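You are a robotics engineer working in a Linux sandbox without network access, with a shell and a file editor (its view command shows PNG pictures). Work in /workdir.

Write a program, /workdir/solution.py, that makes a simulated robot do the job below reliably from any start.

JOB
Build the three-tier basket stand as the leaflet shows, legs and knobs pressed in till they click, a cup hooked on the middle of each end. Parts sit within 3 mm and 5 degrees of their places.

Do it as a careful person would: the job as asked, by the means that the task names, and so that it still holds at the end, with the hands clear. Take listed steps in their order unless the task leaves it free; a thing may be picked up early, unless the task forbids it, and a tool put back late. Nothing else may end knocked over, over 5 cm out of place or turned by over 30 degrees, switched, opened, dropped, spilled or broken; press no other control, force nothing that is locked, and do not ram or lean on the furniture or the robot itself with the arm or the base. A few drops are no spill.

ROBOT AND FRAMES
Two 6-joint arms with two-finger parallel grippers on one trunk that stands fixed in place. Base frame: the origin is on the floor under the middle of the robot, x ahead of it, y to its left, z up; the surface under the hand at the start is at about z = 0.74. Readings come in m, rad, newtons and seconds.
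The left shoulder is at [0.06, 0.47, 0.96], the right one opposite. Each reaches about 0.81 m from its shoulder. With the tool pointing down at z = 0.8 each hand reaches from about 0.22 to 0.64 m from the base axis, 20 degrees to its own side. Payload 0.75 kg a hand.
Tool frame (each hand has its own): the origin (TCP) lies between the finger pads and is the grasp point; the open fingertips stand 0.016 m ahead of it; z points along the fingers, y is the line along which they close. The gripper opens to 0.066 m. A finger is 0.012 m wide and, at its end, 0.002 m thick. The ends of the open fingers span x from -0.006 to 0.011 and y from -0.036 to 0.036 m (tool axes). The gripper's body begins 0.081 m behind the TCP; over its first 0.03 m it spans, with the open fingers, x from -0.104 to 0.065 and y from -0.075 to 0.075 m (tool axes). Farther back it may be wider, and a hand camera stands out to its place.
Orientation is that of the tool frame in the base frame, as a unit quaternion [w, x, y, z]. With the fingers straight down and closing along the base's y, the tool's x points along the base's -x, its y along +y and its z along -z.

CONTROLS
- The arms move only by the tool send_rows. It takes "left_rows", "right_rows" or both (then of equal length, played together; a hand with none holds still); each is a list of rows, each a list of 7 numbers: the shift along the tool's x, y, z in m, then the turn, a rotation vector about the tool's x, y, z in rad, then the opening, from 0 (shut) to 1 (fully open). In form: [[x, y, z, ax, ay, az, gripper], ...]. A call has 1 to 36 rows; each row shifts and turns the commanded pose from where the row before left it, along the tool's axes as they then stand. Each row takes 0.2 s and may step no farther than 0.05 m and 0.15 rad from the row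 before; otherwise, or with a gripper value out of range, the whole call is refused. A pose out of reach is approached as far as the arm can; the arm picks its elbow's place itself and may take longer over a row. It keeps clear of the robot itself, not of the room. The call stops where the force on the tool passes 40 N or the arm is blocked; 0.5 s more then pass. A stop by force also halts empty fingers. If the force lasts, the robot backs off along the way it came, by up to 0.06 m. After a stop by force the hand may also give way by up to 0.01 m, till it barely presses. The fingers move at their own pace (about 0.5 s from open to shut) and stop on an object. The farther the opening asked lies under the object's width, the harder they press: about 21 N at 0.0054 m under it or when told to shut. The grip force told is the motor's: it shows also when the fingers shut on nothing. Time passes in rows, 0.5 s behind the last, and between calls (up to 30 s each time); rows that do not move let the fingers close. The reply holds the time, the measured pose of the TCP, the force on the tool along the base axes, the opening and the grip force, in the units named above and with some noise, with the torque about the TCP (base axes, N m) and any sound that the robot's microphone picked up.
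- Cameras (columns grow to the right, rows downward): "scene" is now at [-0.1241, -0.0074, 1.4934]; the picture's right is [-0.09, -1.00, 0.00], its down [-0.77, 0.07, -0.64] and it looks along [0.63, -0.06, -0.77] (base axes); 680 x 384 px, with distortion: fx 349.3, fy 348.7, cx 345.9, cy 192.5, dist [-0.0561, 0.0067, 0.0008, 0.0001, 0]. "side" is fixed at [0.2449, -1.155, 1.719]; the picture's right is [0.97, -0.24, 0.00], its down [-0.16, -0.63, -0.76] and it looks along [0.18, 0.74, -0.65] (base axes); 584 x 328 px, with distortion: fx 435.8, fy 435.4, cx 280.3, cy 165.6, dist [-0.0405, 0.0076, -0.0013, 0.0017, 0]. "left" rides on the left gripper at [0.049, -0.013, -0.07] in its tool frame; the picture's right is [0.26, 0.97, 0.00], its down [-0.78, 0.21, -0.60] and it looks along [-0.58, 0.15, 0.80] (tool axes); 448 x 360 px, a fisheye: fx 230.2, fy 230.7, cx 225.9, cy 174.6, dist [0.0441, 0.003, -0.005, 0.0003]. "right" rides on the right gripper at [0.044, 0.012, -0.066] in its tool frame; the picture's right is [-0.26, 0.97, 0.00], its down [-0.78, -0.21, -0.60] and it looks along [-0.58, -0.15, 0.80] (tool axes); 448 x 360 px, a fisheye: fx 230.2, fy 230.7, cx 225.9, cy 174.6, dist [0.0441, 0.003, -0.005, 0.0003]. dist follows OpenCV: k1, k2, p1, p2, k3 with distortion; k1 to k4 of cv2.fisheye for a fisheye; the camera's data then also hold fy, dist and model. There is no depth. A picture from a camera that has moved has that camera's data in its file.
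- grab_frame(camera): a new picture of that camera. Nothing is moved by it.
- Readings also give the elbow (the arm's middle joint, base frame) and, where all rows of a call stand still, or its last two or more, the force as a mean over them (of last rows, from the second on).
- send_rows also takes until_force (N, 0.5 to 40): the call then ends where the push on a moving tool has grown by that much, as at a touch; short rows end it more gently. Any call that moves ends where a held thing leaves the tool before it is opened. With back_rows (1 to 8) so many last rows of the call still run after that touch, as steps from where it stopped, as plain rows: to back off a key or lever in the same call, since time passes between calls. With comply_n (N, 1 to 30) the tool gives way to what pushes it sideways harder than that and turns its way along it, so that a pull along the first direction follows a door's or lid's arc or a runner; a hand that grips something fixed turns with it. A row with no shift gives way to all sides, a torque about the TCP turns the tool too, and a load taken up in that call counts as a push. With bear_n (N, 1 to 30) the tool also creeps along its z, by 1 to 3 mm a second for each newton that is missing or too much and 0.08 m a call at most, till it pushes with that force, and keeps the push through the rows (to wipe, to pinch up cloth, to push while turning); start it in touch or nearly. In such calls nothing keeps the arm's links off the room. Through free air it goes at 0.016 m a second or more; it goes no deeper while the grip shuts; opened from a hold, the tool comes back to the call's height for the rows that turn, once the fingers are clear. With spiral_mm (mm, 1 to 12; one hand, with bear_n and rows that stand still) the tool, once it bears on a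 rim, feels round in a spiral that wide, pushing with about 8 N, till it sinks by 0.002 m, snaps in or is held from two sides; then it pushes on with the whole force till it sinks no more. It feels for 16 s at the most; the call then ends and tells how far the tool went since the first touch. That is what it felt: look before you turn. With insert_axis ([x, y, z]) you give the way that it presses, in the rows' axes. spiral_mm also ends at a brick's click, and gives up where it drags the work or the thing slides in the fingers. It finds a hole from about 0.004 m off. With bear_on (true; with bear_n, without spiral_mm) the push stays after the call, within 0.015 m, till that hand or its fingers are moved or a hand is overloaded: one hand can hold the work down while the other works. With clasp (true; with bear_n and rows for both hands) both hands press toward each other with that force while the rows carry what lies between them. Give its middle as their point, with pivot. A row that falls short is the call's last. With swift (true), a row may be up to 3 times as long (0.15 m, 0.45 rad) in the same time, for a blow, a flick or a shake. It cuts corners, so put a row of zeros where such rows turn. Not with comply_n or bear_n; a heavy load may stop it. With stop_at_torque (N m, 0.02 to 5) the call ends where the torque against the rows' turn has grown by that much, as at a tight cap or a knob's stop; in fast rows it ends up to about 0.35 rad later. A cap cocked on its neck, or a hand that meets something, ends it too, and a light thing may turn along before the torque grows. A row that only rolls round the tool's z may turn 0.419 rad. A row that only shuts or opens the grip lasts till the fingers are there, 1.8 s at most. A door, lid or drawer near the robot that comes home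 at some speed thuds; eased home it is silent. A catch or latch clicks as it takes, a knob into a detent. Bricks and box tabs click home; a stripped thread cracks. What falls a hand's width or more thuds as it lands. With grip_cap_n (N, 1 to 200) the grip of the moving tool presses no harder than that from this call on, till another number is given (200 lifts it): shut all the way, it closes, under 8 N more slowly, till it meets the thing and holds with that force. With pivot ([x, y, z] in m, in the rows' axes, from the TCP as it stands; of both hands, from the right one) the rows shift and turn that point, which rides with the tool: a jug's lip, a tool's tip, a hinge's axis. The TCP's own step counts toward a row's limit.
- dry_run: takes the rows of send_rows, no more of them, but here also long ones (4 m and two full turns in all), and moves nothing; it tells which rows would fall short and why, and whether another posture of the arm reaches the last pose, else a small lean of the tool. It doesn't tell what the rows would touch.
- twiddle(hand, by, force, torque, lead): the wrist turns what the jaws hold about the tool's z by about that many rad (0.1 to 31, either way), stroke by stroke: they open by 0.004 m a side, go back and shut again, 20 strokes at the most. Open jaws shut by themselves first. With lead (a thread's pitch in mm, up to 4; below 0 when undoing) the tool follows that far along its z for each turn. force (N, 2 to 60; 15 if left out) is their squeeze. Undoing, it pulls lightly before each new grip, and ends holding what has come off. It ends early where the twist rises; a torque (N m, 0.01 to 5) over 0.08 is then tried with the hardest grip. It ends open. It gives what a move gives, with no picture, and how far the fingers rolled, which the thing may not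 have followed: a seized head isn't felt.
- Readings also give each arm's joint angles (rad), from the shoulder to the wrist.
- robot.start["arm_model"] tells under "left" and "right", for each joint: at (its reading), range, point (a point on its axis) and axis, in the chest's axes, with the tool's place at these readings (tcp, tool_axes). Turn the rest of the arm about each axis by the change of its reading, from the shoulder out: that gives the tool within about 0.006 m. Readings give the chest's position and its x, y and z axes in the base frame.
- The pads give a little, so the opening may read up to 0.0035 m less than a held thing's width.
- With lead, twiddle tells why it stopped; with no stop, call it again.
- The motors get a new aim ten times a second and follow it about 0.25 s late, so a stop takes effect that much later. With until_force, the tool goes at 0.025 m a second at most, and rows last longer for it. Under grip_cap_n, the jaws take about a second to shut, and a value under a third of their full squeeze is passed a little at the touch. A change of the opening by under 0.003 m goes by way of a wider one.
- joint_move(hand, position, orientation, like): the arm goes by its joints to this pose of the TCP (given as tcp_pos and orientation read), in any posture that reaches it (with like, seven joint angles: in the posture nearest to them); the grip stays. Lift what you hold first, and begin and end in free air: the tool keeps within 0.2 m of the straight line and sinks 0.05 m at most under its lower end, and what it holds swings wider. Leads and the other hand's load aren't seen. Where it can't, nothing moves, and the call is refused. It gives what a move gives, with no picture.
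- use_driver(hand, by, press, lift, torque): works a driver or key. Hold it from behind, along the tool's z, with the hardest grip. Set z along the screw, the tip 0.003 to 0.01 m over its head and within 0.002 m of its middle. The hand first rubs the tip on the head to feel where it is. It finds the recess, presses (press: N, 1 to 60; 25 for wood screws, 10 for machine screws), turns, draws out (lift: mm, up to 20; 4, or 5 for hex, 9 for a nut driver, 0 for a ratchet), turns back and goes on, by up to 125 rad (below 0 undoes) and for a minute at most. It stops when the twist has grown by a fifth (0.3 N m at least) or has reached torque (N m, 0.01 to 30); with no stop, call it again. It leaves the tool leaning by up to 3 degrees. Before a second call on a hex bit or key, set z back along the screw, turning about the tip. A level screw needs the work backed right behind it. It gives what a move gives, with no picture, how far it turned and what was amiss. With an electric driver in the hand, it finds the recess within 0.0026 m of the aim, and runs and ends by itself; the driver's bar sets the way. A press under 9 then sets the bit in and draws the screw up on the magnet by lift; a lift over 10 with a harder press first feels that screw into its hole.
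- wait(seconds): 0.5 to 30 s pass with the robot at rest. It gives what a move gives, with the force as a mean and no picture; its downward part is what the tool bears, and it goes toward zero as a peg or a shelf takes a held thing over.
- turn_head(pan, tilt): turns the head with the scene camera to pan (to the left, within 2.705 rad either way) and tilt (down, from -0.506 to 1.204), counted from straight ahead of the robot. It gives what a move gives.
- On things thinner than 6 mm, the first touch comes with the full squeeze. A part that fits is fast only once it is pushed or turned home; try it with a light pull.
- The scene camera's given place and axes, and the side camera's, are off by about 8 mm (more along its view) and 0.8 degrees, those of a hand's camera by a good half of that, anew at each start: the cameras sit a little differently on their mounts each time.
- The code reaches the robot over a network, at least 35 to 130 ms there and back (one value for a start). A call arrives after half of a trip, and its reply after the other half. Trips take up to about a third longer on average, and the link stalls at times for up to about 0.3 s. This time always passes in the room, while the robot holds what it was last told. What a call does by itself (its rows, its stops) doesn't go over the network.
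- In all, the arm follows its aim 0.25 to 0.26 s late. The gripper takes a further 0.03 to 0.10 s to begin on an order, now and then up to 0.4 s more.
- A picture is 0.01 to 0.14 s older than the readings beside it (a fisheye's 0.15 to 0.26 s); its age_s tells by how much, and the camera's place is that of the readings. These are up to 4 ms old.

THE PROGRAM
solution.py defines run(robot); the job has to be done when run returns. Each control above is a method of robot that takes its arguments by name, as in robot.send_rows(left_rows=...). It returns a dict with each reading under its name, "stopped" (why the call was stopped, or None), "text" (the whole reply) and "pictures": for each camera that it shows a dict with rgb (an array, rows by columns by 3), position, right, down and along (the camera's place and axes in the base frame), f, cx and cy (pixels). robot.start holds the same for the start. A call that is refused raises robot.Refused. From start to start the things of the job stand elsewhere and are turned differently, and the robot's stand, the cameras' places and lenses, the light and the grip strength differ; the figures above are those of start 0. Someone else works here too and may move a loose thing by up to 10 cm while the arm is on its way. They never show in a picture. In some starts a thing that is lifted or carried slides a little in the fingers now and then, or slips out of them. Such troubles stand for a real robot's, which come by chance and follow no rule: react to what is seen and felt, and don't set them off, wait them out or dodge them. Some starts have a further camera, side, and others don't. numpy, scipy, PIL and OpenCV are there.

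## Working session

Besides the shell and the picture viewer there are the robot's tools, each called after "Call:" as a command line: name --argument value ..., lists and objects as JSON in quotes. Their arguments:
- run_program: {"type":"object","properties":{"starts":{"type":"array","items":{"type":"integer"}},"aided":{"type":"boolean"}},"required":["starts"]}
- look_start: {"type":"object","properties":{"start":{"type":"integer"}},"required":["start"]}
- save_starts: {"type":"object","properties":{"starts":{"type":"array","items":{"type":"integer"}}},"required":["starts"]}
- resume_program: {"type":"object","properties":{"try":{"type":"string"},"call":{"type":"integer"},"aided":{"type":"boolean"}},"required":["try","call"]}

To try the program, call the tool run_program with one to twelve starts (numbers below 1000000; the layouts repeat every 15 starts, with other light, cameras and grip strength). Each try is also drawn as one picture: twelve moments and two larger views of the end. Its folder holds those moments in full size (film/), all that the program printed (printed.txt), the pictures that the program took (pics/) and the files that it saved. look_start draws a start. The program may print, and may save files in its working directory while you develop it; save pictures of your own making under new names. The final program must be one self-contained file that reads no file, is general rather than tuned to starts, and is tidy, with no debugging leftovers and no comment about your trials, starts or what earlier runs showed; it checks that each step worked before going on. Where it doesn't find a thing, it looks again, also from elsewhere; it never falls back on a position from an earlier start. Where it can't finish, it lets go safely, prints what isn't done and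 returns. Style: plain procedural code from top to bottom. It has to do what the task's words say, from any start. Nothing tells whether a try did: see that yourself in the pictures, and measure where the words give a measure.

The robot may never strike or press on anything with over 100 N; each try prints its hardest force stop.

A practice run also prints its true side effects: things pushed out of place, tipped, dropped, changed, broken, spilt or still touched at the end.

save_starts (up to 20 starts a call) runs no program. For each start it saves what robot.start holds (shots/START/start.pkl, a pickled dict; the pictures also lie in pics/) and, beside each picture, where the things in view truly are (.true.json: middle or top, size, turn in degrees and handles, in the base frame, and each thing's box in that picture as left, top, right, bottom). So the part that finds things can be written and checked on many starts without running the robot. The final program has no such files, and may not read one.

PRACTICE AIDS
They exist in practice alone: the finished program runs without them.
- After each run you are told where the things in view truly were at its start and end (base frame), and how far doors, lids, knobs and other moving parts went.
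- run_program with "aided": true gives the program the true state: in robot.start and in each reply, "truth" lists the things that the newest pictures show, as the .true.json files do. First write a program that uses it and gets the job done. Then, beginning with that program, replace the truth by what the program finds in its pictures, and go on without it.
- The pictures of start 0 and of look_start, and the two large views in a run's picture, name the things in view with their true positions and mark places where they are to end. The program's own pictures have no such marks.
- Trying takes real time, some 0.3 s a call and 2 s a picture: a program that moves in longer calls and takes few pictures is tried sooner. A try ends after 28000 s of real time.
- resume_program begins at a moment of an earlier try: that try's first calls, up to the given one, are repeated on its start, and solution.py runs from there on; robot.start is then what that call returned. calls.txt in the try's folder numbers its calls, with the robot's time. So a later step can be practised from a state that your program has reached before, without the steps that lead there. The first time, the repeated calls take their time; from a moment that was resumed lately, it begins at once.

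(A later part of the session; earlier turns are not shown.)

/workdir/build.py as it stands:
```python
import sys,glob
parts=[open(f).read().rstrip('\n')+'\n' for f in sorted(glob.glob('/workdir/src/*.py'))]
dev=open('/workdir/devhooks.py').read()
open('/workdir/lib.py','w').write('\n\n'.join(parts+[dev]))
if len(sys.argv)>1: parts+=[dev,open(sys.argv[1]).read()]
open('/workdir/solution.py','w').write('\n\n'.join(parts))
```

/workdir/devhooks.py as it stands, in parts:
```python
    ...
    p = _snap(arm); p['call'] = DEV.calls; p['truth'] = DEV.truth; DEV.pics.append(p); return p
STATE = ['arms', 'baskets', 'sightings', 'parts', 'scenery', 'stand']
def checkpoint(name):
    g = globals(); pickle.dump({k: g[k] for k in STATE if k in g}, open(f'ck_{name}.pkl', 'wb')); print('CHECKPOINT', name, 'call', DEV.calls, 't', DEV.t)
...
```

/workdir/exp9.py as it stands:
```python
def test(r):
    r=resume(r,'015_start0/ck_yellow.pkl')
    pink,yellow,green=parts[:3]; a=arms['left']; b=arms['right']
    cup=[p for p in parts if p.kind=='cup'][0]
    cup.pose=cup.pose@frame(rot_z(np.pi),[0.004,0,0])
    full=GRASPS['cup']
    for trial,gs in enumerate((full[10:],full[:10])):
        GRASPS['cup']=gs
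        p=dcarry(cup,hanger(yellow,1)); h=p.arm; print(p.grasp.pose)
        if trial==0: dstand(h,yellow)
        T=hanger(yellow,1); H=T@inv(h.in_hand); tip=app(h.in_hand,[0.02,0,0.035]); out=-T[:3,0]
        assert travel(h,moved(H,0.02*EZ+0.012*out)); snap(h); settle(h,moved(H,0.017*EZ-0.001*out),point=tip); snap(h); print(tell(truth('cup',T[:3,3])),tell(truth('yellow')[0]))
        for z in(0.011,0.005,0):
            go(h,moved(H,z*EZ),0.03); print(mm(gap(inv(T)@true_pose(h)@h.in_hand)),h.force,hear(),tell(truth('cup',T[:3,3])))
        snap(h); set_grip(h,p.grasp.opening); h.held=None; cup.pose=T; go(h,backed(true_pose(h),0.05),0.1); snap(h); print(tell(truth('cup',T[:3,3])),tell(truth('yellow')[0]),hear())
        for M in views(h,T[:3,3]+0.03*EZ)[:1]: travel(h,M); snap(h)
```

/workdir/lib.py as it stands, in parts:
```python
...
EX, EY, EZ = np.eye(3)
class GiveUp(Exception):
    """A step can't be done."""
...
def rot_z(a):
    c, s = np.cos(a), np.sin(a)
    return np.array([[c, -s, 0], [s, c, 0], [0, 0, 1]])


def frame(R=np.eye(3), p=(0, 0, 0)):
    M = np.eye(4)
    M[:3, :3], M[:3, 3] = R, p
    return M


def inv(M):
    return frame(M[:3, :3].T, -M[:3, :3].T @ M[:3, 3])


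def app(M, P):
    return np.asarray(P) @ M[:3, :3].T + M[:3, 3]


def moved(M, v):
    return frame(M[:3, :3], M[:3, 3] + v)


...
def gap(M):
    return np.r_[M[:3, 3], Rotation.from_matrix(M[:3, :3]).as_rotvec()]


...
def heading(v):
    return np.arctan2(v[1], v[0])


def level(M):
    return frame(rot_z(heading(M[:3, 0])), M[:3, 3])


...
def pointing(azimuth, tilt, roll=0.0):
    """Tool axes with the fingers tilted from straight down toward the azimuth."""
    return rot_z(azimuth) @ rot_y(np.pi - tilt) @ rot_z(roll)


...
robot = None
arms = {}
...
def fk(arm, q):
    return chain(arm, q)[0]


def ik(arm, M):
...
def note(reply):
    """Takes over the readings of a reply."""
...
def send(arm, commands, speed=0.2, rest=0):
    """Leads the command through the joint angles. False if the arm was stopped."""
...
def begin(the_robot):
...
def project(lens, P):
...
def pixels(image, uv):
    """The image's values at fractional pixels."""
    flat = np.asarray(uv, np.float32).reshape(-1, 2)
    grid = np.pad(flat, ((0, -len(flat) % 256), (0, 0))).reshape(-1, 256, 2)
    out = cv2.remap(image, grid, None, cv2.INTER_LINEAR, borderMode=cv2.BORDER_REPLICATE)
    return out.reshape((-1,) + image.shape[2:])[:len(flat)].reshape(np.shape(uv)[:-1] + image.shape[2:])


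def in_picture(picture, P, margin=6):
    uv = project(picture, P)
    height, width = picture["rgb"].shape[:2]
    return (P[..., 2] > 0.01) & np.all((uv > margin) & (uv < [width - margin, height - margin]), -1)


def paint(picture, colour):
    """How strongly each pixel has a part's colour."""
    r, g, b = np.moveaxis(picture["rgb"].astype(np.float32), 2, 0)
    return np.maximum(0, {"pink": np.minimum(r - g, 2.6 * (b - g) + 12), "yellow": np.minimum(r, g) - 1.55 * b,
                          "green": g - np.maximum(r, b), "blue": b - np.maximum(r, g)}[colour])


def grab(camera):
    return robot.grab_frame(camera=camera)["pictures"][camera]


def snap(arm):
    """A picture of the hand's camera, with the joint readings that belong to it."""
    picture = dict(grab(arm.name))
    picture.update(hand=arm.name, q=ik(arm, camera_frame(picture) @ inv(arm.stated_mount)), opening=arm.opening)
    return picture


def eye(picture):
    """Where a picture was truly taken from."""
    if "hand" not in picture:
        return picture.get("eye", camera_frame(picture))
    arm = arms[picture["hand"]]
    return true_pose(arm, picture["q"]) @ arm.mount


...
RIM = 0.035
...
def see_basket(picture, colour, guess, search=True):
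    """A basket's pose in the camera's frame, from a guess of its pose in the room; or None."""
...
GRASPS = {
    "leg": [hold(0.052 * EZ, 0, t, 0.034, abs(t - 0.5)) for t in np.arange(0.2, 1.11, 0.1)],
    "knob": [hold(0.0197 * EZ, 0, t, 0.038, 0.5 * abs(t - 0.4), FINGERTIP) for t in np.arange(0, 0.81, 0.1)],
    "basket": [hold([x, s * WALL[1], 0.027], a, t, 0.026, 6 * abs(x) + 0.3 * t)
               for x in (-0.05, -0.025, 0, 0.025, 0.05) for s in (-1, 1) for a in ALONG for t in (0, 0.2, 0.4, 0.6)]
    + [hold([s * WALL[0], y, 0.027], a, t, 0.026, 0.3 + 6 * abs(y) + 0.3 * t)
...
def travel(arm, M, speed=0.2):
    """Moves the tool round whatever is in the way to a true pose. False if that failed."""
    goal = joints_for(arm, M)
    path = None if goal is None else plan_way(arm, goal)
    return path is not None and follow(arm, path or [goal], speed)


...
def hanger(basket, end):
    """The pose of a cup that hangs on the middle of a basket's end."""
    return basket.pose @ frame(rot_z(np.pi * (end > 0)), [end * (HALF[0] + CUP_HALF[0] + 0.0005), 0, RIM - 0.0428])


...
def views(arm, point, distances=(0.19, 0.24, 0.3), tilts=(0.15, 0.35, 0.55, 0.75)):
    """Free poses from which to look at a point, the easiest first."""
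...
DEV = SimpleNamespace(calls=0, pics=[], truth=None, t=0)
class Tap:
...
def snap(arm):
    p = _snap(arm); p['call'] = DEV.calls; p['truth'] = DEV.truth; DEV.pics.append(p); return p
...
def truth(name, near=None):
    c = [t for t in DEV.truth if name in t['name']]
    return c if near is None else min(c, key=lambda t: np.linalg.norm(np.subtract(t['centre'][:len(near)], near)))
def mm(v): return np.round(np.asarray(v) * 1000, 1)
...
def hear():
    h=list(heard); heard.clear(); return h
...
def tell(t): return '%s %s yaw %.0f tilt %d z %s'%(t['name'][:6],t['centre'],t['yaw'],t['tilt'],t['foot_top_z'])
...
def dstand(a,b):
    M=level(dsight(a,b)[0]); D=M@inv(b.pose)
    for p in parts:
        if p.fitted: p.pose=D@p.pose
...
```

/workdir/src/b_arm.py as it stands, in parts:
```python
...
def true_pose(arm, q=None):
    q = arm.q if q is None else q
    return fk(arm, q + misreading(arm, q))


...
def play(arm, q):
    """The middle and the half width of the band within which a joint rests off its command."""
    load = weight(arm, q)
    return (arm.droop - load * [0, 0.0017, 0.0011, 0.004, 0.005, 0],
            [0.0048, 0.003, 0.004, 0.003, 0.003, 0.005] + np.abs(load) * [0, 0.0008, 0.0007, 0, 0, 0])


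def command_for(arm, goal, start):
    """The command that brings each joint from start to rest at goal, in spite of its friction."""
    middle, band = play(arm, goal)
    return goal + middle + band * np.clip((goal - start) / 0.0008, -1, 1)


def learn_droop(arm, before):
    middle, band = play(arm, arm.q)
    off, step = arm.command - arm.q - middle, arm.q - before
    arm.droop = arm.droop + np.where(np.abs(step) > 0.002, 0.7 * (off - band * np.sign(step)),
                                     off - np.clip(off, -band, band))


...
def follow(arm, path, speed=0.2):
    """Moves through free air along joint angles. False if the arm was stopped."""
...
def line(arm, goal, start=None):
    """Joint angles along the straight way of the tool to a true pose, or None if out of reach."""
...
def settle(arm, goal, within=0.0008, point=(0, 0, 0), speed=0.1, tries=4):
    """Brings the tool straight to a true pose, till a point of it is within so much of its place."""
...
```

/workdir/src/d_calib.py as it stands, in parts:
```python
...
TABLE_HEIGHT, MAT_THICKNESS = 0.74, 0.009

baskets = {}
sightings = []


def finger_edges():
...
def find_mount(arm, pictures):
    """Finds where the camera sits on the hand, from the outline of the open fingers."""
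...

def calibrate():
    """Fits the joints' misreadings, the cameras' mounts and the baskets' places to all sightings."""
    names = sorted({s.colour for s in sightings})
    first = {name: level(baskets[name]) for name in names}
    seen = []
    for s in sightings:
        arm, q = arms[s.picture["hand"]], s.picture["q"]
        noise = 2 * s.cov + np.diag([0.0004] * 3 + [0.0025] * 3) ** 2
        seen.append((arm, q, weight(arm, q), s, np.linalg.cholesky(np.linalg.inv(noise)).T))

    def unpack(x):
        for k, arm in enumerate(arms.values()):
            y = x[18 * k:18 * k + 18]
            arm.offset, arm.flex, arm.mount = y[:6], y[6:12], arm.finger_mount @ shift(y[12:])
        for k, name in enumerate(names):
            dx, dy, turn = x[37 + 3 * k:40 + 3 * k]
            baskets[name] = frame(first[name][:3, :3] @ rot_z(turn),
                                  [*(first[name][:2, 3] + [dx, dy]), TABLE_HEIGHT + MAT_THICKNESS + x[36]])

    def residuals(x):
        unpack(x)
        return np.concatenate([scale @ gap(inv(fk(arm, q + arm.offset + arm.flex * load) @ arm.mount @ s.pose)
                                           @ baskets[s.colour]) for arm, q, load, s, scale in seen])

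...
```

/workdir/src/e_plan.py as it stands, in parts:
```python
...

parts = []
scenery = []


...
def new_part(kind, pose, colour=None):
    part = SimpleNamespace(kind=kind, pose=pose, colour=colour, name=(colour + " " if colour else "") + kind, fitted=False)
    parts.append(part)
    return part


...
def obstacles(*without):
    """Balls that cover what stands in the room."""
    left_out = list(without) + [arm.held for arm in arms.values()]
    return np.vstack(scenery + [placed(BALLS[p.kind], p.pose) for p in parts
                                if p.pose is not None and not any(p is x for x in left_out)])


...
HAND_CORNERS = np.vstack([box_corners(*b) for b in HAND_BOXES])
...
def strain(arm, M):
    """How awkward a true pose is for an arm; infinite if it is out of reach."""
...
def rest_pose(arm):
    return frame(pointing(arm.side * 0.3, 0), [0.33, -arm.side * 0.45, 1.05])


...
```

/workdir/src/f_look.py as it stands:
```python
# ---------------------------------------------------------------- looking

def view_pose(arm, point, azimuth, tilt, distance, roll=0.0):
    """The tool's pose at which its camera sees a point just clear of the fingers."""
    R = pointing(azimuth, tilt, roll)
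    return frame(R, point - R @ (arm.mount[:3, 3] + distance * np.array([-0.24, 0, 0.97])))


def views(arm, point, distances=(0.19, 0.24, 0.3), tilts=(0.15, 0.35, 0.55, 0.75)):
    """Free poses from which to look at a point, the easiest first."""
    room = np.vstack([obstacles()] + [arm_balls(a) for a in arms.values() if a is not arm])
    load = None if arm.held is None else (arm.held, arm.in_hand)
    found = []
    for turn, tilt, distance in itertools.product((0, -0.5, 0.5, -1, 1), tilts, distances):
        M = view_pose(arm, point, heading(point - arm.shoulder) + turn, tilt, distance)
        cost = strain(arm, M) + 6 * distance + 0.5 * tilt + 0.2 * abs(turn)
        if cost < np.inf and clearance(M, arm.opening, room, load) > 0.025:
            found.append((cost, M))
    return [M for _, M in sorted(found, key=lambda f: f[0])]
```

View /workdir/tmp/m.png

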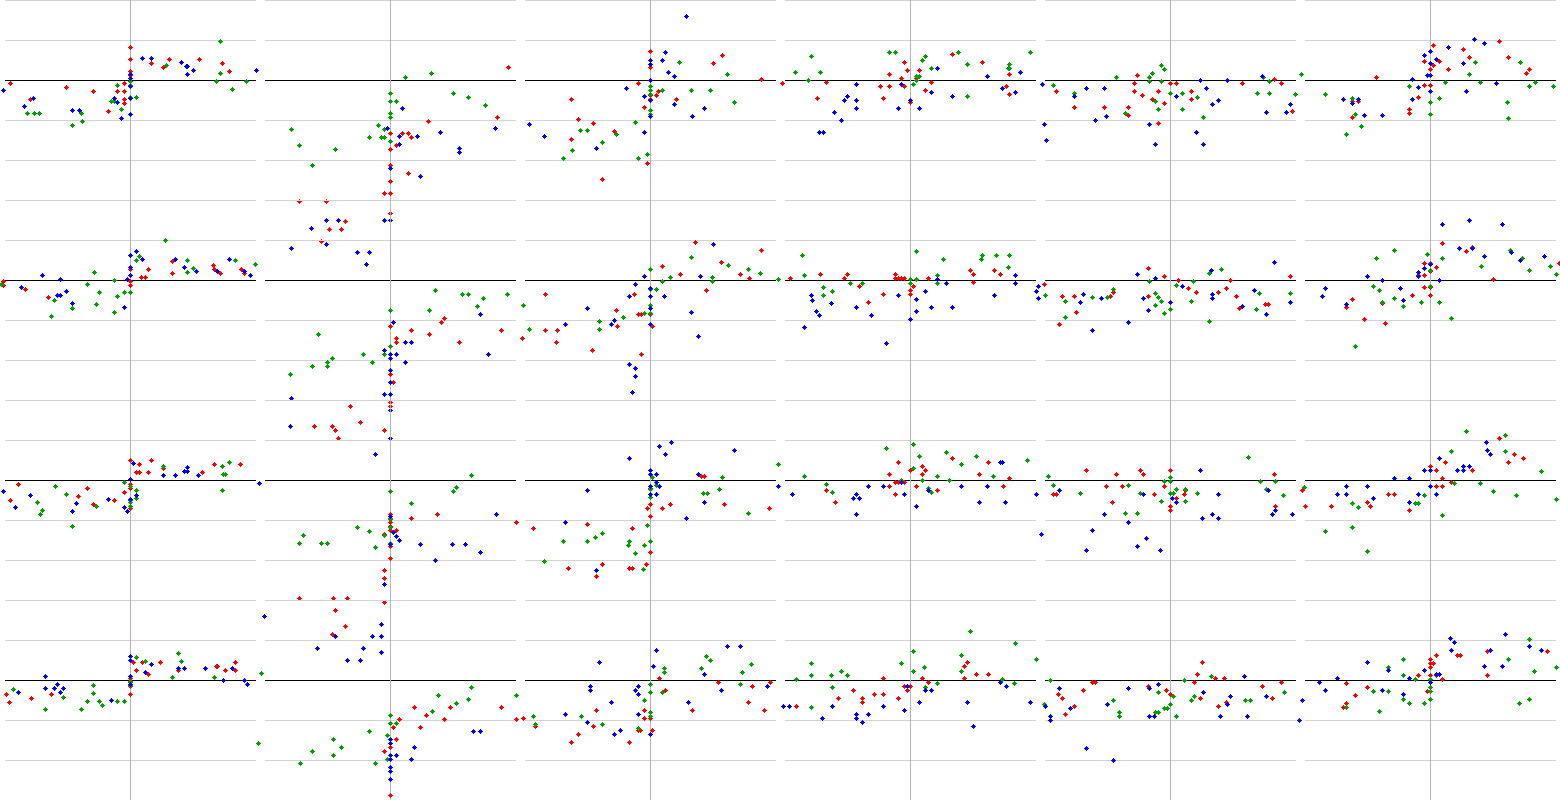

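```bash
cd /workdir && cat > an1.py <<'EOF'
from lib import *
np.set_printoptions(precision=2)
rows=[]
for st,h in ((0,'left'),(0,'right'),(9,'left'),(9,'right')):
    log,A=pickle.load(open(f'runs/019_start{st}/log.pkl','rb')); a=A[h]; L=[l for l in log if l[1]==h]
    k=0;prev=None
    for i,l in enumerate(L):
        if l[0]=='move':
            post=k//22; k+=1
            if k%22!=1: rows.append((st,h,post,l[3]-prev[3],L[i+1][4]-prev[4],l[3]-L[i+1][4],l[3]-L[i+1][5],a,l[3]))
        prev=l
    if (st,h)==(0,'left'):
        for l in L[2:34]: print(l[0],'%.1f'%l[2],mm(l[3]-L[0][3]),mm(l[5]-L[0][3]),mm(l[4]-L[0][3]))
for post in range(3):
    R=[r for r in rows if r[2]==post]; dc=np.array([r[3] for r in R]); dq=np.array([r[4] for r in R]); E=np.array([r[5] for r in R])
    res=np.zeros_like(E)
    for j in range(6):
        m=np.abs(dq[:,j])>0.002; X=np.c_[np.ones(len(R)),np.sign(dq[:,j])]; b=np.linalg.lstsq(X[m],E[m,j],rcond=None)[0]; res[m,j]=(E[:,j]-X@b)[m]
        X2=np.c_[X,dc]; b2=np.linalg.lstsq(X2[m],E[m,j],rcond=None)[0]
        print(post,j,m.sum(),mm(b),'sd',mm(res[m,j].std()),'with steps',mm(b2[:2]),b2[2:],mm((E[:,j]-X2@b2)[m].std()))
    print(np.corrcoef(res.T))
EOF
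python3 an1.py
```

```text
move 10.0 [ 40.  -4. -20.  -4.   0. -30.] [ 36.    5.4  -0.   -6.3  -0.1 -24.6] [ 35.4   4.2   2.6  -5.5   0.1 -22.9]
wait 11.0 [ 40.  -4. -20.  -4.   0. -30.] [ 36.    9.4  -9.   -4.3   4.9 -24.6] [ 36.1   5.7  -5.8  -6.3   3.1 -22.3]
move 11.9 [ 50.  -4. -50.  16.  40. -40.] [ 47.    9.4 -34.    9.7  38.9 -31.6] [ 45.7   5.4 -30.3  10.2  37.1 -29.7]
wait 13.0 [ 50.  -4. -50.  16.  40. -40.] [ 47.    9.4 -35.    9.7  39.9 -31.6] [ 45.8   5.8 -31.9  10.4  38.3 -31.7]
move 13.9 [ 40.  -8. -40.  16.  44.   0.] [ 47.    9.4 -39.   16.7  46.9  -7.6] [ 45.5   7.7 -37.7  17.9  46.9  -6.9]
wait 15.0 [ 40.  -8. -40.  16.  44.   0.] [ 45.    9.4 -39.   16.7  46.9  -5.6] [ 45.3   7.6 -37.2  17.9  46.5  -7. ]
long 19.5 [ 40.  -8. -40.  16.  44.   0.] [ 45.    9.4 -39.   17.7  46.9  -5.6] [ 44.6   7.2 -35.8  17.9  45.6  -5.7]
move 20.5 [ 50. -48. -70.   6.  24. -20.] [ 45.  -10.6 -63.    7.7  32.9 -12.6] [ 46.  -12.5 -58.6   6.6  30.9 -11.7]
wait 21.5 [ 50. -48. -70.   6.  24. -20.] [ 45.  -10.6 -65.    7.7  32.9 -12.6] [ 45.8 -11.6 -63.4   6.2  32.9 -11.9]
move 22.7 [ 50. -18. -40.  10.   4. -10.] [ 45.   -4.6 -46.   10.7   8.9 -14.6] [ 45.2  -7.9 -42.6  10.1   7.6 -12.3]
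wait 23.7 [ 50. -18. -40.  10.   4. -10.] [ 45.   -4.6 -44.    9.7  10.9 -14.6] [ 45.4  -6.4 -43.2  11.1  10.6 -14.3]
move 24.7 [ 80.  22. -40.   6.   4.  -6.] [ 78.   28.4 -35.    7.7   4.9  -8.6] [ 78.1  25.6 -31.5   6.7   2.7  -7.6]
wait 25.7 [ 80.  22. -40.   6.   4.  -6.] [ 78.   31.4 -35.    7.7   6.9  -8.6] [ 78.3  28.8 -32.6   6.    6.9  -7.4]
move 26.8 [ 80.  22. -40.   2.  -6. -10.] [ 78.   35.4 -35.    0.7   1.9  -8.6] [ 78.2  31.  -30.    1.1  -0.9  -8. ]
wait 27.8 [ 80.  22. -40.   2.  -6. -10.] [ 78.   35.4 -35.    0.7  -2.1  -8.6] [ 78.9  31.6 -30.5   0.3  -2.9  -5.2]
long 32.3 [ 80.  22. -40.   2.  -6. -10.] [ 78.   35.4 -34.    0.7  -2.1  -8.6] [ 78.7  33.2 -31.6   1.   -1.6  -7.9]
move 33.3 [ 40.   2. -36. -28.  34.  -6.] [ 45.   35.4 -32.  -27.3  32.9  -8.6] [ 45.4  33.8 -31.5 -28.3  34.   -6.7]
wait 34.3 [ 40.   2. -36. -28.  34.  -6.] [ 45.   35.4 -32.  -27.3  34.9  -8.6] [ 45.2  32.9 -29.9 -28.3  33.3  -6.9]
move 35.3 [ 40. -18. -66.   2.  14. -26.] [ 45.   21.4 -56.    3.7  22.9 -26.6] [ 44.9  18.6 -53.5   4.9  21.6 -25.4]
wait 36.3 [ 40. -18. -66.   2.  14. -26.] [ 43.   19.4 -56.    5.7  20.9 -26.6] [ 43.7  18.2 -54.7   6.6  20.8 -24.9]
move 37.3 [ 20.  12. -26.  -8.  44. -30.] [ 22.   26.4 -34.   -3.3  44.9 -28.6] [ 22.   23.5 -31.   -2.3  44.2 -27.8]
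wait 38.3 [ 20.  12. -26.  -8.  44. -30.] [ 22.   26.4 -32.   -3.3  44.9 -28.6] [ 21.5  24.1 -30.7  -1.9  45.3 -28.5]
move 39.5 [ 50.  12. -36. -12.  44. -10.] [ 45.   28.4 -32.  -10.3  44.9 -15.6] [ 44.1  26.  -28.7  -9.9  43.4 -16.3]
wait 40.5 [ 50.  12. -36. -12.  44. -10.] [ 45.   28.4 -32.  -10.3  44.9 -15.6] [ 44.3  26.1 -29.   -9.9  43.5 -16.1]
long 45.0 [ 50.  12. -36. -12.  44. -10.] [ 45.   29.4 -32.  -10.3  44.9 -15.6] [ 45.5  28.4 -31.8 -11.7  46.5 -14.7]
move 46.2 [ 30.  12. -76.  -8.  34.  20.] [ 33.   35.4 -79.   -8.3  39.9  15.4] [ 32.8  33.4 -76.8  -7.7  41.   15.1]
wait 47.3 [ 30.  12. -76.  -8.  34.  20.] [ 33.   35.4 -79.   -8.3  38.9  17.4] [ 32.8  32.3 -74.6  -8.7  36.   17.5]
move 48.2 [ 26. -28. -72.  22.  24.  50.] [ 29.   14.4 -79.   21.7  34.9  40.4] [ 28.   11.5 -77.1  23.7  34.   40.6]
wait 49.5 [ 26. -28. -72.  22.  24.  50.] [ 29.   12.4 -79.   23.7  34.9  40.4] [ 28.   11.  -77.3  23.7  34.7  40.6]
move 50.6 [ 26. -18. -42.  52.  20.  50.] [ 27.   12.4 -42.   47.7  22.9  41.4] [ 28.2   8.7 -38.9  47.1  20.4  43.2]
wait 51.7 [ 26. -18. -42.  52.  20.  50.] [ 27.   10.4 -42.   47.7  22.9  41.4] [ 28.1   8.2 -38.2  47.1  20.1  43. ]
move 52.6 [-14. -18. -42.  42.  10.  60.] [-13.   10.4 -39.   47.7  10.9  52.4] [-13.4   9.  -37.4  47.7   8.6  51.7]
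0 0 54 [-0.2  3.3] sd 1.7 with steps [-0.2  3.1] [ 0.    0.    0.   -0.02  0.01 -0.01] 1.7
0 1 57 [-20.9  11.2] sd 3.8 with steps [-20.7   8.3] [-0.01  0.11  0.02  0.01 -0.    0.  ] 3.3
0 2 68 [-8.9  5.3] sd 6.2 with steps [-9.2  2.3] [ 0.01 -0.01  0.14 -0.01  0.02 -0.02] 5.8
0 3 70 [-0.2  0.9] sd 2.8 with steps [-0.3 -0.4] [-0.01  0.01 -0.    0.09  0.02 -0.  ] 2.6
0 4 75 [-2.1  0.2] sd 3.5 with steps [-2.1 -0.9] [-0.01  0.01  0.02 -0.01  0.06  0.02] 3.2
0 5 65 [-0.4  4. ] sd 3.8 with steps [-0.3  1.3] [-0.02  0.01  0.02  0.03 -0.03  0.14] 3.0
[[ 1.   -0.1   0.07 -0.35  0.13  0.33]
 [-0.1   1.   -0.6   0.18  0.34 -0.08]
 [ 0.07 -0.6   1.   -0.12 -0.44  0.15]
 [-0.35  0.18 -0.12  1.    0.09 -0.41]
 [ 0.13  0.34 -0.44  0.09  1.   -0.03]
 [ 0.33 -0.08  0.15 -0.41 -0.03  1.  ]]
1 0 66 [-0.9  4.3] sd 3.4 with steps [-1.2  2.3] [ 0.09 -0.03  0.    0.   -0.02 -0.02] 3.2
1 1 54 [-8.4  6.6] sd 3.0 with steps [-8.3  5.4] [-0.01  0.06 -0.01 -0.01  0.04  0.03] 2.7
1 2 61 [-8.6  6.9] sd 3.3 with steps [-8.5  6.6] [-0.02 -0.02  0.02  0.01 -0.04 -0.01] 3.2
1 3 75 [1.2 1.4] sd 4.0 with steps [ 1.9 -1.7] [-0.02  0.06 -0.01  0.13  0.02  0.01] 3.6
1 4 70 [-3.   0.7] sd 3.6 with steps [-3.2 -0.4] [ 0.05 -0.03  0.02  0.03  0.06  0.01] 3.0
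1 5 74 [-2.   2.9] sd 6.2 with steps [-2.5 -2.2] [-0.05 -0.02  0.03 -0.   -0.04  0.23] 5.0
[[ 1.   -0.4   0.38 -0.41  0.03  0.53]
 [-0.4   1.   -0.42  0.28 -0.08 -0.22]
 [ 0.38 -0.42  1.   -0.08 -0.38  0.21]
 [-0.41  0.28 -0.08  1.   -0.08 -0.61]
 [ 0.03 -0.08 -0.38 -0.08  1.    0.05]
 [ 0.53 -0.22  0.21 -0.61  0.05  1.  ]]
2 0 62 [-0.9  3.3] sd 2.3 with steps [-1.   5.5] [-0.08  0.    0.01 -0.03 -0.01  0.01] 1.9
2 1 55 [-23.3  10. ] sd 7.3 with steps [-23.7   4.5] [-0.02  0.24 -0.03 -0.04  0.06 -0.03] 5.9
2 2 70 [-8.4  3.8] sd 8.5 with steps [-8.7 -0.9] [ 0.   -0.    0.26 -0.07 -0.03 -0.01] 7.2
2 3 78 [-3.2  2.1] sd 3.8 with steps [-3.5 -1. ] [ 0.01  0.01  0.01  0.13  0.   -0.  ] 3.4
2 4 81 [-5.2  1.6] sd 5.4 with steps [-5.3 -1.1] [-0.02  0.01 -0.02 -0.01  0.11  0.  ] 5.2
2 5 70 [-0.3  3.8] sd 4.2 with steps [ 0.1 -0. ] [-0.01 -0.01 -0.02 -0.05 -0.04  0.15] 3.4
[[ 1.    0.06  0.07 -0.55  0.14  0.38]
 [ 0.06  1.   -0.49  0.13  0.42 -0.06]
 [ 0.07 -0.49  1.   -0.36 -0.65  0.3 ]
 [-0.55  0.13 -0.36  1.    0.22 -0.71]
 [ 0.14  0.42 -0.65  0.22  1.   -0.27]
 [ 0.38 -0.06  0.3  -0.71 -0.27  1.  ]]
```

```bash
cd /workdir && cat > exp10.py <<'EOF'
def test(r):
    r=Tap(r); begin(r); a=arms['right']; rng=np.random.default_rng(0)
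    q=ik(a,frame(pointing(0.3,0.2),[0.55,-0.3,0.98])); send(a,[q],0.2,rest=1)
    def J(): return np.array(DEV.reply['right_joint angles'])[[0,1,3,4,5,6]]
    def jm(c):
        M=fk(a,c); x,y,z,w=Rotation.from_matrix(M[:3,:3]).as_quat(); note(robot.joint_move(hand='right',position=M[:3,3].tolist(),orientation=[w,x,y,z],like=np.insert(c,2,0).tolist())); a.command=c
    d=np.array([.03,.05,.04,.03,.03,.03]); out={}
    for mode in('rows','rest','joint','zero','slow'):
        E=[]
        for k in range(16):
            c=q+d*(k%2) if mode!='zero' else a.command
            if mode=='joint': jm(c)
            elif mode=='zero': note(robot.send_rows(right_rows=[[0.0]*6+[1.0]]))
            elif mode=='slow': send(a,[c],0.025)
            else: send(a,[c],0.1,rest=4 if mode=='rest' else 0)
            if mode!='zero': note(robot.wait(seconds=0.5))
            E.append(np.r_[c-J(),np.array(DEV.reply['right_tcp_pos'])-fk(a,c)[:3,3]])
        E=np.array(E); print(mode,mm(E[2::2].mean(0)),mm(E[1::2].mean(0)),'sd',mm(E[2::2].std(0)),mm(E[1::2].std(0)))
        if mode=='rows': print(mm(E[1::2]))
EOF
python3 build.py exp10.py
```

```text
(no output)
```

Call:
run_program --starts '[0]' --aided true

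```text
start 0: the program ran to its end; ended at 215 s after 147 calls; force stops 0; side effects: none; picture: runs/020_start0/film.png
truly, at the start (base frame, m): yellow tier basket middle [0.403, 0.241, 0.766], turned -47.0 degrees; green tier basket middle [0.41, -0.365, 0.766], turned -90.0 degrees; hook-on cup middle [0.508, -0.568, 0.762], turned -168.0 degrees; hook-on cup middle [0.662, 0.276, 0.762], turned -15.0 degrees; push-in leg middle [0.565, 0.035, 0.793], turned -90.0 degrees; push-in leg middle [0.565, 0.082, 0.793], turned -90.0 degrees; push-in leg middle [0.565, 0.129, 0.793], turned -90.0 degrees; push-in leg middle [0.565, 0.176, 0.793], turned -90.0 degrees; push-in leg middle [0.565, -0.255, 0.793], turned -90.0 degrees; push-in leg middle [0.565, -0.302, 0.793], turned -90.0 degrees; push-in leg middle [0.565, -0.349, 0.793], turned -90.0 degrees; push-in leg middle [0.565, -0.396, 0.793], turned -90.0 degrees; corner knob middle [0.597, -0.101, 0.764], turned -159.0 degrees; corner knob middle [0.311, -0.243, 0.764], turned -24.0 degrees; corner knob middle [0.448, 0.022, 0.764], turned -152.0 degrees; corner knob middle [0.401, -0.062, 0.764], turned 9.0 degrees
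truly, at the end (base frame, m): yellow tier basket middle [0.403, 0.241, 0.766], turned -47.0 degrees; green tier basket middle [0.41, -0.365, 0.766], turned -90.0 degrees; hook-on cup middle [0.508, -0.568, 0.762], turned -168.0 degrees; hook-on cup middle [0.662, 0.276, 0.762], turned -15.0 degrees; push-in leg middle [0.565, 0.035, 0.793], turned -90.0 degrees; push-in leg middle [0.565, 0.082, 0.793], turned -90.0 degrees; push-in leg middle [0.565, 0.129, 0.793], turned -90.0 degrees; push-in leg middle [0.565, 0.176, 0.793], turned -90.0 degrees; push-in leg middle [0.565, -0.255, 0.793], turned -90.0 degrees; push-in leg middle [0.565, -0.302, 0.793], turned -90.0 degrees; push-in leg middle [0.565, -0.349, 0.793], turned -90.0 degrees; push-in leg middle [0.565, -0.396, 0.793], turned -90.0 degrees; corner knob middle [0.597, -0.101, 0.764], turned -159.0 degrees; corner knob middle [0.311, -0.243, 0.764], turned -24.0 degrees; corner knob middle [0.448, 0.022, 0.764], turned -152.0 degrees; corner knob middle [0.401, -0.062, 0.764], turned 9.0 degrees
rows [ -3.9 -32.6 -14.1  -3.2  -1.8  -4.5  -4.6   1.  -21.5] [ 3.6 -9.6 -3.7  2.1 -1.   6.4 -1.  -2.6 -5.6] sd [1.3 4.5 6.1 0.9 6.1 1.6 0.9 0.7 1. ] [1.7 3.2 6.2 2.  4.9 3.2 1.  0.9 1. ]
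[[  3.6  -3.6 -13.6   3.4   8.9   9.2  -1.3  -3.6  -5.5]
 [  3.6 -10.6   0.4   3.4  -2.1   0.2  -0.2  -2.4  -4.7]
 [  3.6  -8.6 -10.6   1.4   1.9   7.2  -2.   -3.   -7.3]
 [  5.6 -12.6  -1.6  -0.6  -2.1   9.2  -0.7  -2.5  -6.3]
 [ -0.4 -12.6  -1.6  -0.6  -7.1   2.2  -2.4  -0.5  -6.3]
 [  3.6  -6.6  -3.6   5.4   1.9   7.2  -0.1  -3.1  -4.3]
 [  3.6  -8.6  -6.6   3.4  -2.1   7.2  -1.6  -3.2  -5.9]
 [  5.6 -13.6   7.4   1.4  -7.1   9.2   0.9  -2.6  -4.5]]
rest [ -5.2 -33.5 -14.3   0.4  -1.   -6.8  -4.4   1.2 -21.7] [ 2.4 -7.6 -5.9  1.5  1.4  4.4 -1.1 -2.2 -5.3] sd [1.7 1.5 1.6 2.7 1.5 3.3 0.5 0.9 0.5] [2.  3.4 4.7 2.3 3.6 2.  0.7 0.7 0.5]
joint [ -2.9 -36.2 -12.4  -0.1  -5.   -4.   -4.4   0.1 -22.8] [  2.1 -10.6  -1.7   2.1  -0.3   7.8  -0.5  -1.7  -5.5] sd [0.5 1.7 2.9 1.4 2.1 1.7 0.3 0.4 0.5] [0.9 2.  2.8 1.  2.5 1.8 0.4 0.2 0.6]
zero [  0.8 -13.5  -3.6   1.4  -2.1   5.2  -1.5  -1.6  -7.6] [  0.6 -13.7  -3.6   1.4  -2.1   5.2  -1.5  -1.6  -7.6] sd [1.  0.3 0.  0.  0.  0.  0.1 0.1 0.4] [1.  0.8 0.  0.  0.  0.  0.2 0.1 0.4]
slow [ -6.2 -29.  -29.6   1.9   6.5  -3.8  -6.4   0.6 -24. ] [  3.   -3.1 -22.2   2.1  13.8   5.8  -2.6  -3.3  -7.7] sd [1.  2.7 7.4 0.5 4.9 2.8 0.7 0.6 1.4] [ 1.7  4.9 10.3  1.7  7.4  1.9  1.2  0.8  0.9]
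```

```bash
cd /workdir
python3 - <<'EOF'
s=open('/workdir/src/b_arm.py').read()
old=s[s.index('    return (arm.droop - load'):s.index('def command_for')]
s=s.replace(old,'''    return (arm.droop - load * [0, 0.00178, 0.0016, 0.009, 0.013, 0],
            [0.0038, 0.0031, 0.003, 0.0015, 0.001, 0.0035] + np.abs(load) * [0, 0.00069, 0.0005, 0, 0, 0])


''')
s=s.replace("np.clip((goal - start) / 0.0008, -1, 1)","np.clip((goal - start) / 0.0015, -1, 1)")
s=s.replace("0.7 * (off - band * np.sign(step))","0.5 * (off - band * np.sign(step))").replace("off - np.clip(off, -band, band))","0.5 * (off - np.clip(off, -band, band)))")
open('/workdir/src/b_arm.py','w').write(s)
s=open('/workdir/exp9.py').read()
a=s.index("        assert travel(h,moved(H,0.02"); b=s.index("        snap(h); set_grip")
s=s[:a]+'''        assert travel(h,moved(H,0.018*EZ+0.02*out)); settle(h,moved(H,0.018*EZ+0.005*out),0.001,point=tip); snap(h); print(tell(truth('cup',T[:3,3])),tell(truth('yellow')[0]))
        A,B,C=moved(H,0.017*EZ-0.002*out),moved(H,0.008*EZ-0.0035*out),moved(H,0.001*EZ-0.001*out)
        for way in(line(h,A)+line(h,B,A),line(h,C,B)):
            follow(h,way,0.025); print(mm(gap(inv(T)@true_pose(h)@h.in_hand)),h.force,hear(),tell(truth('cup',T[:3,3])),tell(truth('yellow')[0]))
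'''+s[b:]
s=s.replace("cup.pose=T;","cup.pose=T; robot.wait(seconds=2);").replace("if trial==0: dstand(h,yellow)","dstand(h,yellow)")
s=s.replace("    full=GRASPS","    for x in arms.values(): x.droop*=0\n    for x in parts: x.fitted=x.fitted and x is not cup\n    full=GRASPS")
s=s.replace("        for M in views(h,T[:3,3]+0.03*EZ)[:1]: travel(h,M); snap(h)","        dstand(h,yellow); cup.pose=hanger(yellow,1)")
open('/workdir/exp9.py','w').write(s)
EOF
python3 build.py exp9.py
```

```text
(no output)
```

Call:
resume_program --try "015_start0" --call 178 --aided true

```text
start 0: the program ran to its end; ended at 352 s after 53 calls; force stops 0; side effects: none; picture: runs/021_start0/film.png
truly, at the start (base frame, m): yellow tier basket middle [0.403, 0.241, 0.766], turned -47.0 degrees; green tier basket middle [0.41, -0.365, 0.766], turned -90.0 degrees; hook-on cup middle [0.508, -0.568, 0.762], turned -168.0 degrees; hook-on cup middle [0.662, 0.276, 0.762], turned -15.0 degrees; push-in leg middle [0.565, 0.035, 0.793], turned -90.0 degrees; push-in leg middle [0.565, 0.082, 0.793], turned -90.0 degrees; push-in leg middle [0.565, 0.129, 0.793], turned -90.0 degrees; push-in leg middle [0.565, 0.176, 0.793], turned -90.0 degrees; push-in leg middle [0.565, -0.255, 0.793], turned -90.0 degrees; push-in leg middle [0.565, -0.302, 0.793], turned -90.0 degrees; push-in leg middle [0.565, -0.349, 0.793], turned -90.0 degrees; push-in leg middle [0.565, -0.396, 0.793], turned -90.0 degrees; corner knob middle [0.597, -0.101, 0.764], turned -159.0 degrees; corner knob middle [0.311, -0.243, 0.764], turned -24.0 degrees; corner knob middle [0.448, 0.022, 0.764], turned -152.0 degrees; corner knob middle [0.401, -0.062, 0.764], turned 9.0 degrees
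truly, at the end (base frame, m): yellow tier basket middle [0.503, -0.124, 0.862], turned -88.0 degrees; green tier basket middle [0.41, -0.365, 0.766], turned -90.0 degrees; hook-on cup middle [0.507, -0.239, 0.859], turned -88.0 degrees; hook-on cup middle [0.662, 0.276, 0.762], turned -15.0 degrees; push-in leg middle [0.44, -0.035, 0.815], turned -88.0 degrees; push-in leg middle [0.565, 0.082, 0.793], turned -90.0 degrees; push-in leg middle [0.565, 0.129, 0.793], turned -90.0 degrees; push-in leg middle [0.565, 0.176, 0.793], turned -90.0 degrees; push-in leg middle [0.566, -0.212, 0.815], turned 16.0 degrees; push-in leg middle [0.445, -0.216, 0.815], turned -7.0 degrees; push-in leg middle [0.565, -0.396, 0.793], turned -90.0 degrees; corner knob middle [0.311, -0.243, 0.764], turned -24.0 degrees; corner knob middle [0.448, 0.022, 0.764], turned -152.0 degrees; corner knob middle [0.401, -0.062, 0.764], turned 9.0 degrees; pink tier basket middle [0.503, -0.124, 0.766], turned -88.0 degrees; basket stand work board middle [0.46, -0.11, 0.751], turned -90.0 degrees
plan right cost 0.42 tilt 0.00 [-0.2  0.6  1.6 -0.   0.9  1.1] [ 0.5  0.6  1.3 -0.   1.3  0.4] 0.0s
opening 0.0418
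[[-0.  1.  0.  0.]
 [ 1.  0. -0. -0.]
 [-0.  0. -1.  0.]
 [ 0.  0.  0.  1.]]
sight yellow [66, 1, 5] [-0.3  0.6  0.7  4.6 -0.6  1.2]
hook-o [0.509, -0.243, 0.875] yaw -88 tilt 0 z [0.853, 0.898] yellow [0.503, -0.124, 0.862] yaw -88 tilt 0 z [0.844, 0.879]
[-0.4 -2.1  8.6 -5.1  1.5 -0.7] [ 1.6 -1.   0.5] [] hook-o [0.51, -0.238, 0.867] yaw -88 tilt 0 z [0.844, 0.89] yellow [0.503, -0.124, 0.862] yaw -88 tilt 0 z [0.844, 0.879]
[-0.2 -1.4  3.2 -3.   1.4 -0. ] [ 0.6 -1.4  2. ] [] hook-o [0.509, -0.238, 0.862] yaw -88 tilt 0 z [0.839, 0.884] yellow [0.503, -0.123, 0.862] yaw -88 tilt 0 z [0.844, 0.879]
hook-o [0.509, -0.238, 0.859] yaw -88 tilt 1 z [0.836, 0.882] yellow [0.503, -0.124, 0.862] yaw -88 tilt 0 z [0.844, 0.879] []
sight yellow [109, 1, 14] [-0.5 -0.4 -0.1  2.5 -2.1  1.4]
plan right cost 0.69 tilt 0.20 [ 0.4  0.6  1.4  0.2  1.1 -1.3] [ 0.4  0.6  1.4  0.2  1.1 -1.3] 0.0s
opening 0.049
[[-1.   0.   0.2  0. ]
 [ 0.   1.   0.   0. ]
 [-0.2  0.  -1.   0. ]
 [ 0.   0.   0.   1. ]]
sight yellow [65, 1, 5] [ 0.  -0.   0.   5.4 -2.   0.6]
hook-o [0.507, -0.243, 0.878] yaw -88 tilt 1 z [0.855, 0.902] yellow [0.503, -0.124, 0.862] yaw -88 tilt 0 z [0.844, 0.879]
[-0.4 -1.3  6.9  5.5  0.6 -1.3] [-0.3 -0.4  0.9] [] hook-o [0.508, -0.239, 0.867] yaw -88 tilt 2 z [0.843, 0.89] yellow [0.503, -0.124, 0.862] yaw -88 tilt 0 z [0.844, 0.879]
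[ 0.   0.4 -0.  -1.5  1.3 -0.7] [ 2.  -0.4  4.1] [] hook-o [0.507, -0.239, 0.859] yaw -88 tilt 1 z [0.836, 0.883] yellow [0.503, -0.124, 0.862] yaw -88 tilt 0 z [0.844, 0.879]
hook-o [0.507, -0.239, 0.859] yaw -88 tilt 1 z [0.836, 0.882] yellow [0.503, -0.124, 0.862] yaw -88 tilt 0 z [0.844, 0.879] []
sight yellow [109, 2, 12] [ 0.5  0.1 -0.2  3.  -2.  -1.1]
```

```bash
cd /workdir
git init -q . 2>/dev/null; printf 'runs\nshots\npics\ntmp\nold\n__pycache__\nstart0\n' > .gitignore; git add -A >/dev/null 2>&1; git commit -qm wip 2>&1 | tail -1
python3 - <<'EOF'
s=open('/workdir/src/d_calib.py').read()
s=s.replace('''baskets = {}
sightings = []

''','')
s=s.replace('def calibrate():','def calibrate(sightings):')
s=s.replace("first = {name: level(baskets[name]) for name in names}","first = {name: level(baskets[name].pose) for name in names}")
s=s.replace('''            baskets[name] = frame(first[name][:3, :3] @ rot_z(turn),
                                  [*(first''','''            baskets[name].pose = frame(first[name][:3, :3] @ rot_z(turn),
                                       [*(first''')
s=s.replace("@ baskets[s.colour]) for","@ baskets[s.colour].pose) for")
open('/workdir/src/d_calib.py','w').write(s)
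s=open('/workdir/src/e_plan.py').read()
s=s.replace("parts = []\nscenery","parts = []\nbaskets = {}\nscenery")
open('/workdir/src/e_plan.py','w').write(s)
s=open('/workdir/src/f_look.py').read()
s+='''

MAP_STEP = 0.002
MAP = np.stack(np.meshgrid(np.arange(0.16, 0.86, MAP_STEP), np.arange(-0.74, 0.74, MAP_STEP), indexing="ij"), -1)


def map_at(height):
    return np.dstack([MAP, np.full(MAP.shape[:2], height)])


def disc(width):
    size = int(width / MAP_STEP) | 1
    return cv2.getStructuringElement(cv2.MORPH_ELLIPSE, (size, size))


def spot_basket(picture, colour):
    """The rough pose of a basket on the table, from its colour; or None."""
    P = app(inv(eye(picture)), map_at(TABLE_HEIGHT + MAT_THICKNESS + RIM / 2))
    share = paint(picture, colour) / (picture["rgb"].max(2) + np.float32(10))
    mask = (pixels(share, project(picture, P)) > 0.28) & in_picture(picture, P, 0)
    mask = cv2.morphologyEx(cv2.morphologyEx(mask.astype(np.uint8), cv2.MORPH_CLOSE, disc(0.014)), cv2.MORPH_OPEN, disc(0.03))
    count, labels, stats, _ = cv2.connectedComponentsWithStats(mask)
    for k in 1 + np.argsort(-stats[1:, cv2.CC_STAT_AREA]):
        centre, size, angle = cv2.minAreaRect(MAP[labels == k].astype(np.float32))
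        if 0.17 < max(size) < 0.27 and 0.11 < min(size) < 0.21:
            return frame(rot_z(np.radians(angle + 90 * (size[1] > size[0]))), [*centre, TABLE_HEIGHT + MAT_THICKNESS])
    return None


def park(arm):
    if np.linalg.norm(true_pose(arm)[:3, 3] - rest_pose(arm)[:3, 3]) > 0.03:
        travel(arm, rest_pose(arm))


def find_basket(colour):
    """Looks round with the head for a basket that stands on the table."""
    for pan in (0, 0.45, -0.45):
        note(robot.turn_head(pan=pan, tilt=0.88))
        note(robot.wait(seconds=0.5))
        pose = spot_basket(grab("scene"), colour)
        if pose is not None:
            return pose
    raise GiveUp("the %s basket isn't to be seen" % colour)


def tour(arm, middle):
    """Poses from which a hand's camera sees its half of the table."""
    poses = []
    for x, y, tilt in ((-0.14, 0.44, -0.2), (0.08, 0.44, 0.25), (0.08, 0.22, 0.3), (-0.14, 0.22, -0.1), (-0.15, 0.02, 0.1)):
        point = middle + [x, -arm.side * y, 0]
        choices = [view_pose(arm, point, heading(point - arm.shoulder), tilt + more, 0.3) for more in (0, 0.15, 0.3, 0.45)]
        poses += [M for M in choices if strain(arm, M) < 0.6][:1]
    return poses


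def varied_views(arm, point, count, chance):
    """Poses that see a point from all kinds of sides."""
    poses = []
    for _ in range(3000):
        M = view_pose(arm, point, heading(point - arm.shoulder) + chance.uniform(-0.9, 0.9), chance.uniform(-0.2, 0.8),
                      chance.uniform(0.19, 0.3), chance.uniform(-1, 1) * (1.3 if len(poses) % 2 else 0.3))
        lowest = min(M[2, 3] - 0.015, app(M, HAND_CORNERS)[:, 2].min())
        if strain(arm, M) < 1.2 and lowest > TABLE_HEIGHT + 0.14 and app(M, HAND_CORNERS)[:, 0].max() < baskets["pink"].pose[0, 3] + 0.12:
            poses.append(M)
        if len(poses) == count:
            break
    return poses


def trusted(sighting):
    """Whether enough of a basket was matched to rule out a slip along its grid."""
    return sighting is not None and sighting.count[0] >= 30 and (sighting.count[1] > 0 or sighting.count[2] >= 4)


def measure_arms():
    """Both hands look over the table; their pictures give the arms' errors and the baskets' places."""
    pictures, chance = [], np.random.default_rng(0)
    middle = baskets["pink"].pose[:3, 3]
    for arm in arms.values():
        own = min((baskets["yellow"], baskets["green"]), key=lambda b: np.linalg.norm(b.pose[:3, 3] - arm.shoulder))
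        taken = []
        for M in varied_views(arm, own.pose[:3, 3], 2, chance) + tour(arm, middle) + varied_views(arm, middle, 7, chance):
            if travel(arm, M):
                taken.append(snap(arm))
        park(arm)
        if not taken or not find_mount(arm, taken):
            raise GiveUp("the %s camera doesn't show its fingers" % arm.name)
        pictures += taken
    for _ in range(2):
        sightings = [see_basket(p, b.colour, b.pose) for p in pictures for b in baskets.values()
                     if np.linalg.norm(eye(p)[:3, 3] - b.pose[:3, 3]) < 0.42]
        sightings = [s for s in sightings if trusted(s)]
        if any(sum(s.picture["hand"] == name for s in sightings) < 4 for name in arms):
            raise GiveUp("the hands' cameras don't see the baskets")
        misfit = calibrate(sightings)
        print(len(sightings), np.sort(misfit)[[len(misfit) // 2, -3, -2, -1]])
    return pictures
'''
open('/workdir/src/f_look.py','w').write(s)
s=open('/workdir/devhooks.py').read()
s=s.replace("['arms', 'baskets', 'sightings', 'parts', 'scenery', 'stand']","['arms', 'baskets', 'parts', 'scenery', 'stand']")
open('/workdir/devhooks.py','w').write(s)
s=open('/workdir/src/e_plan.py').read()
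s=s.replace("return np.vstack(scenery + [placed","return np.vstack([np.zeros((0, 4))] + scenery + [placed")
open('/workdir/src/e_plan.py','w').write(s)
EOF
cat > exp11.py <<'EOF'
def test(r):
    r=Tap(r); DEV.truth=r.start.get('truth'); begin(r)
    for a in arms.values(): park(a)
    for c in('pink','yellow','green'): baskets[c]=new_part('basket',find_basket(c),c)
    rough={c:b.pose for c,b in baskets.items()}
    pics=measure_arms()
    print(len(pics),[(c,mm(gap(inv(b.pose)@rough[c]))[[0,1,5]]) for c,b in baskets.items()])
    for a in arms.values(): print(np.degrees(a.offset),a.flex*1000)
    checkpoint('cal')
EOF
python3 build.py exp11.py
```

```text
bash: line 80: git: command not found
```

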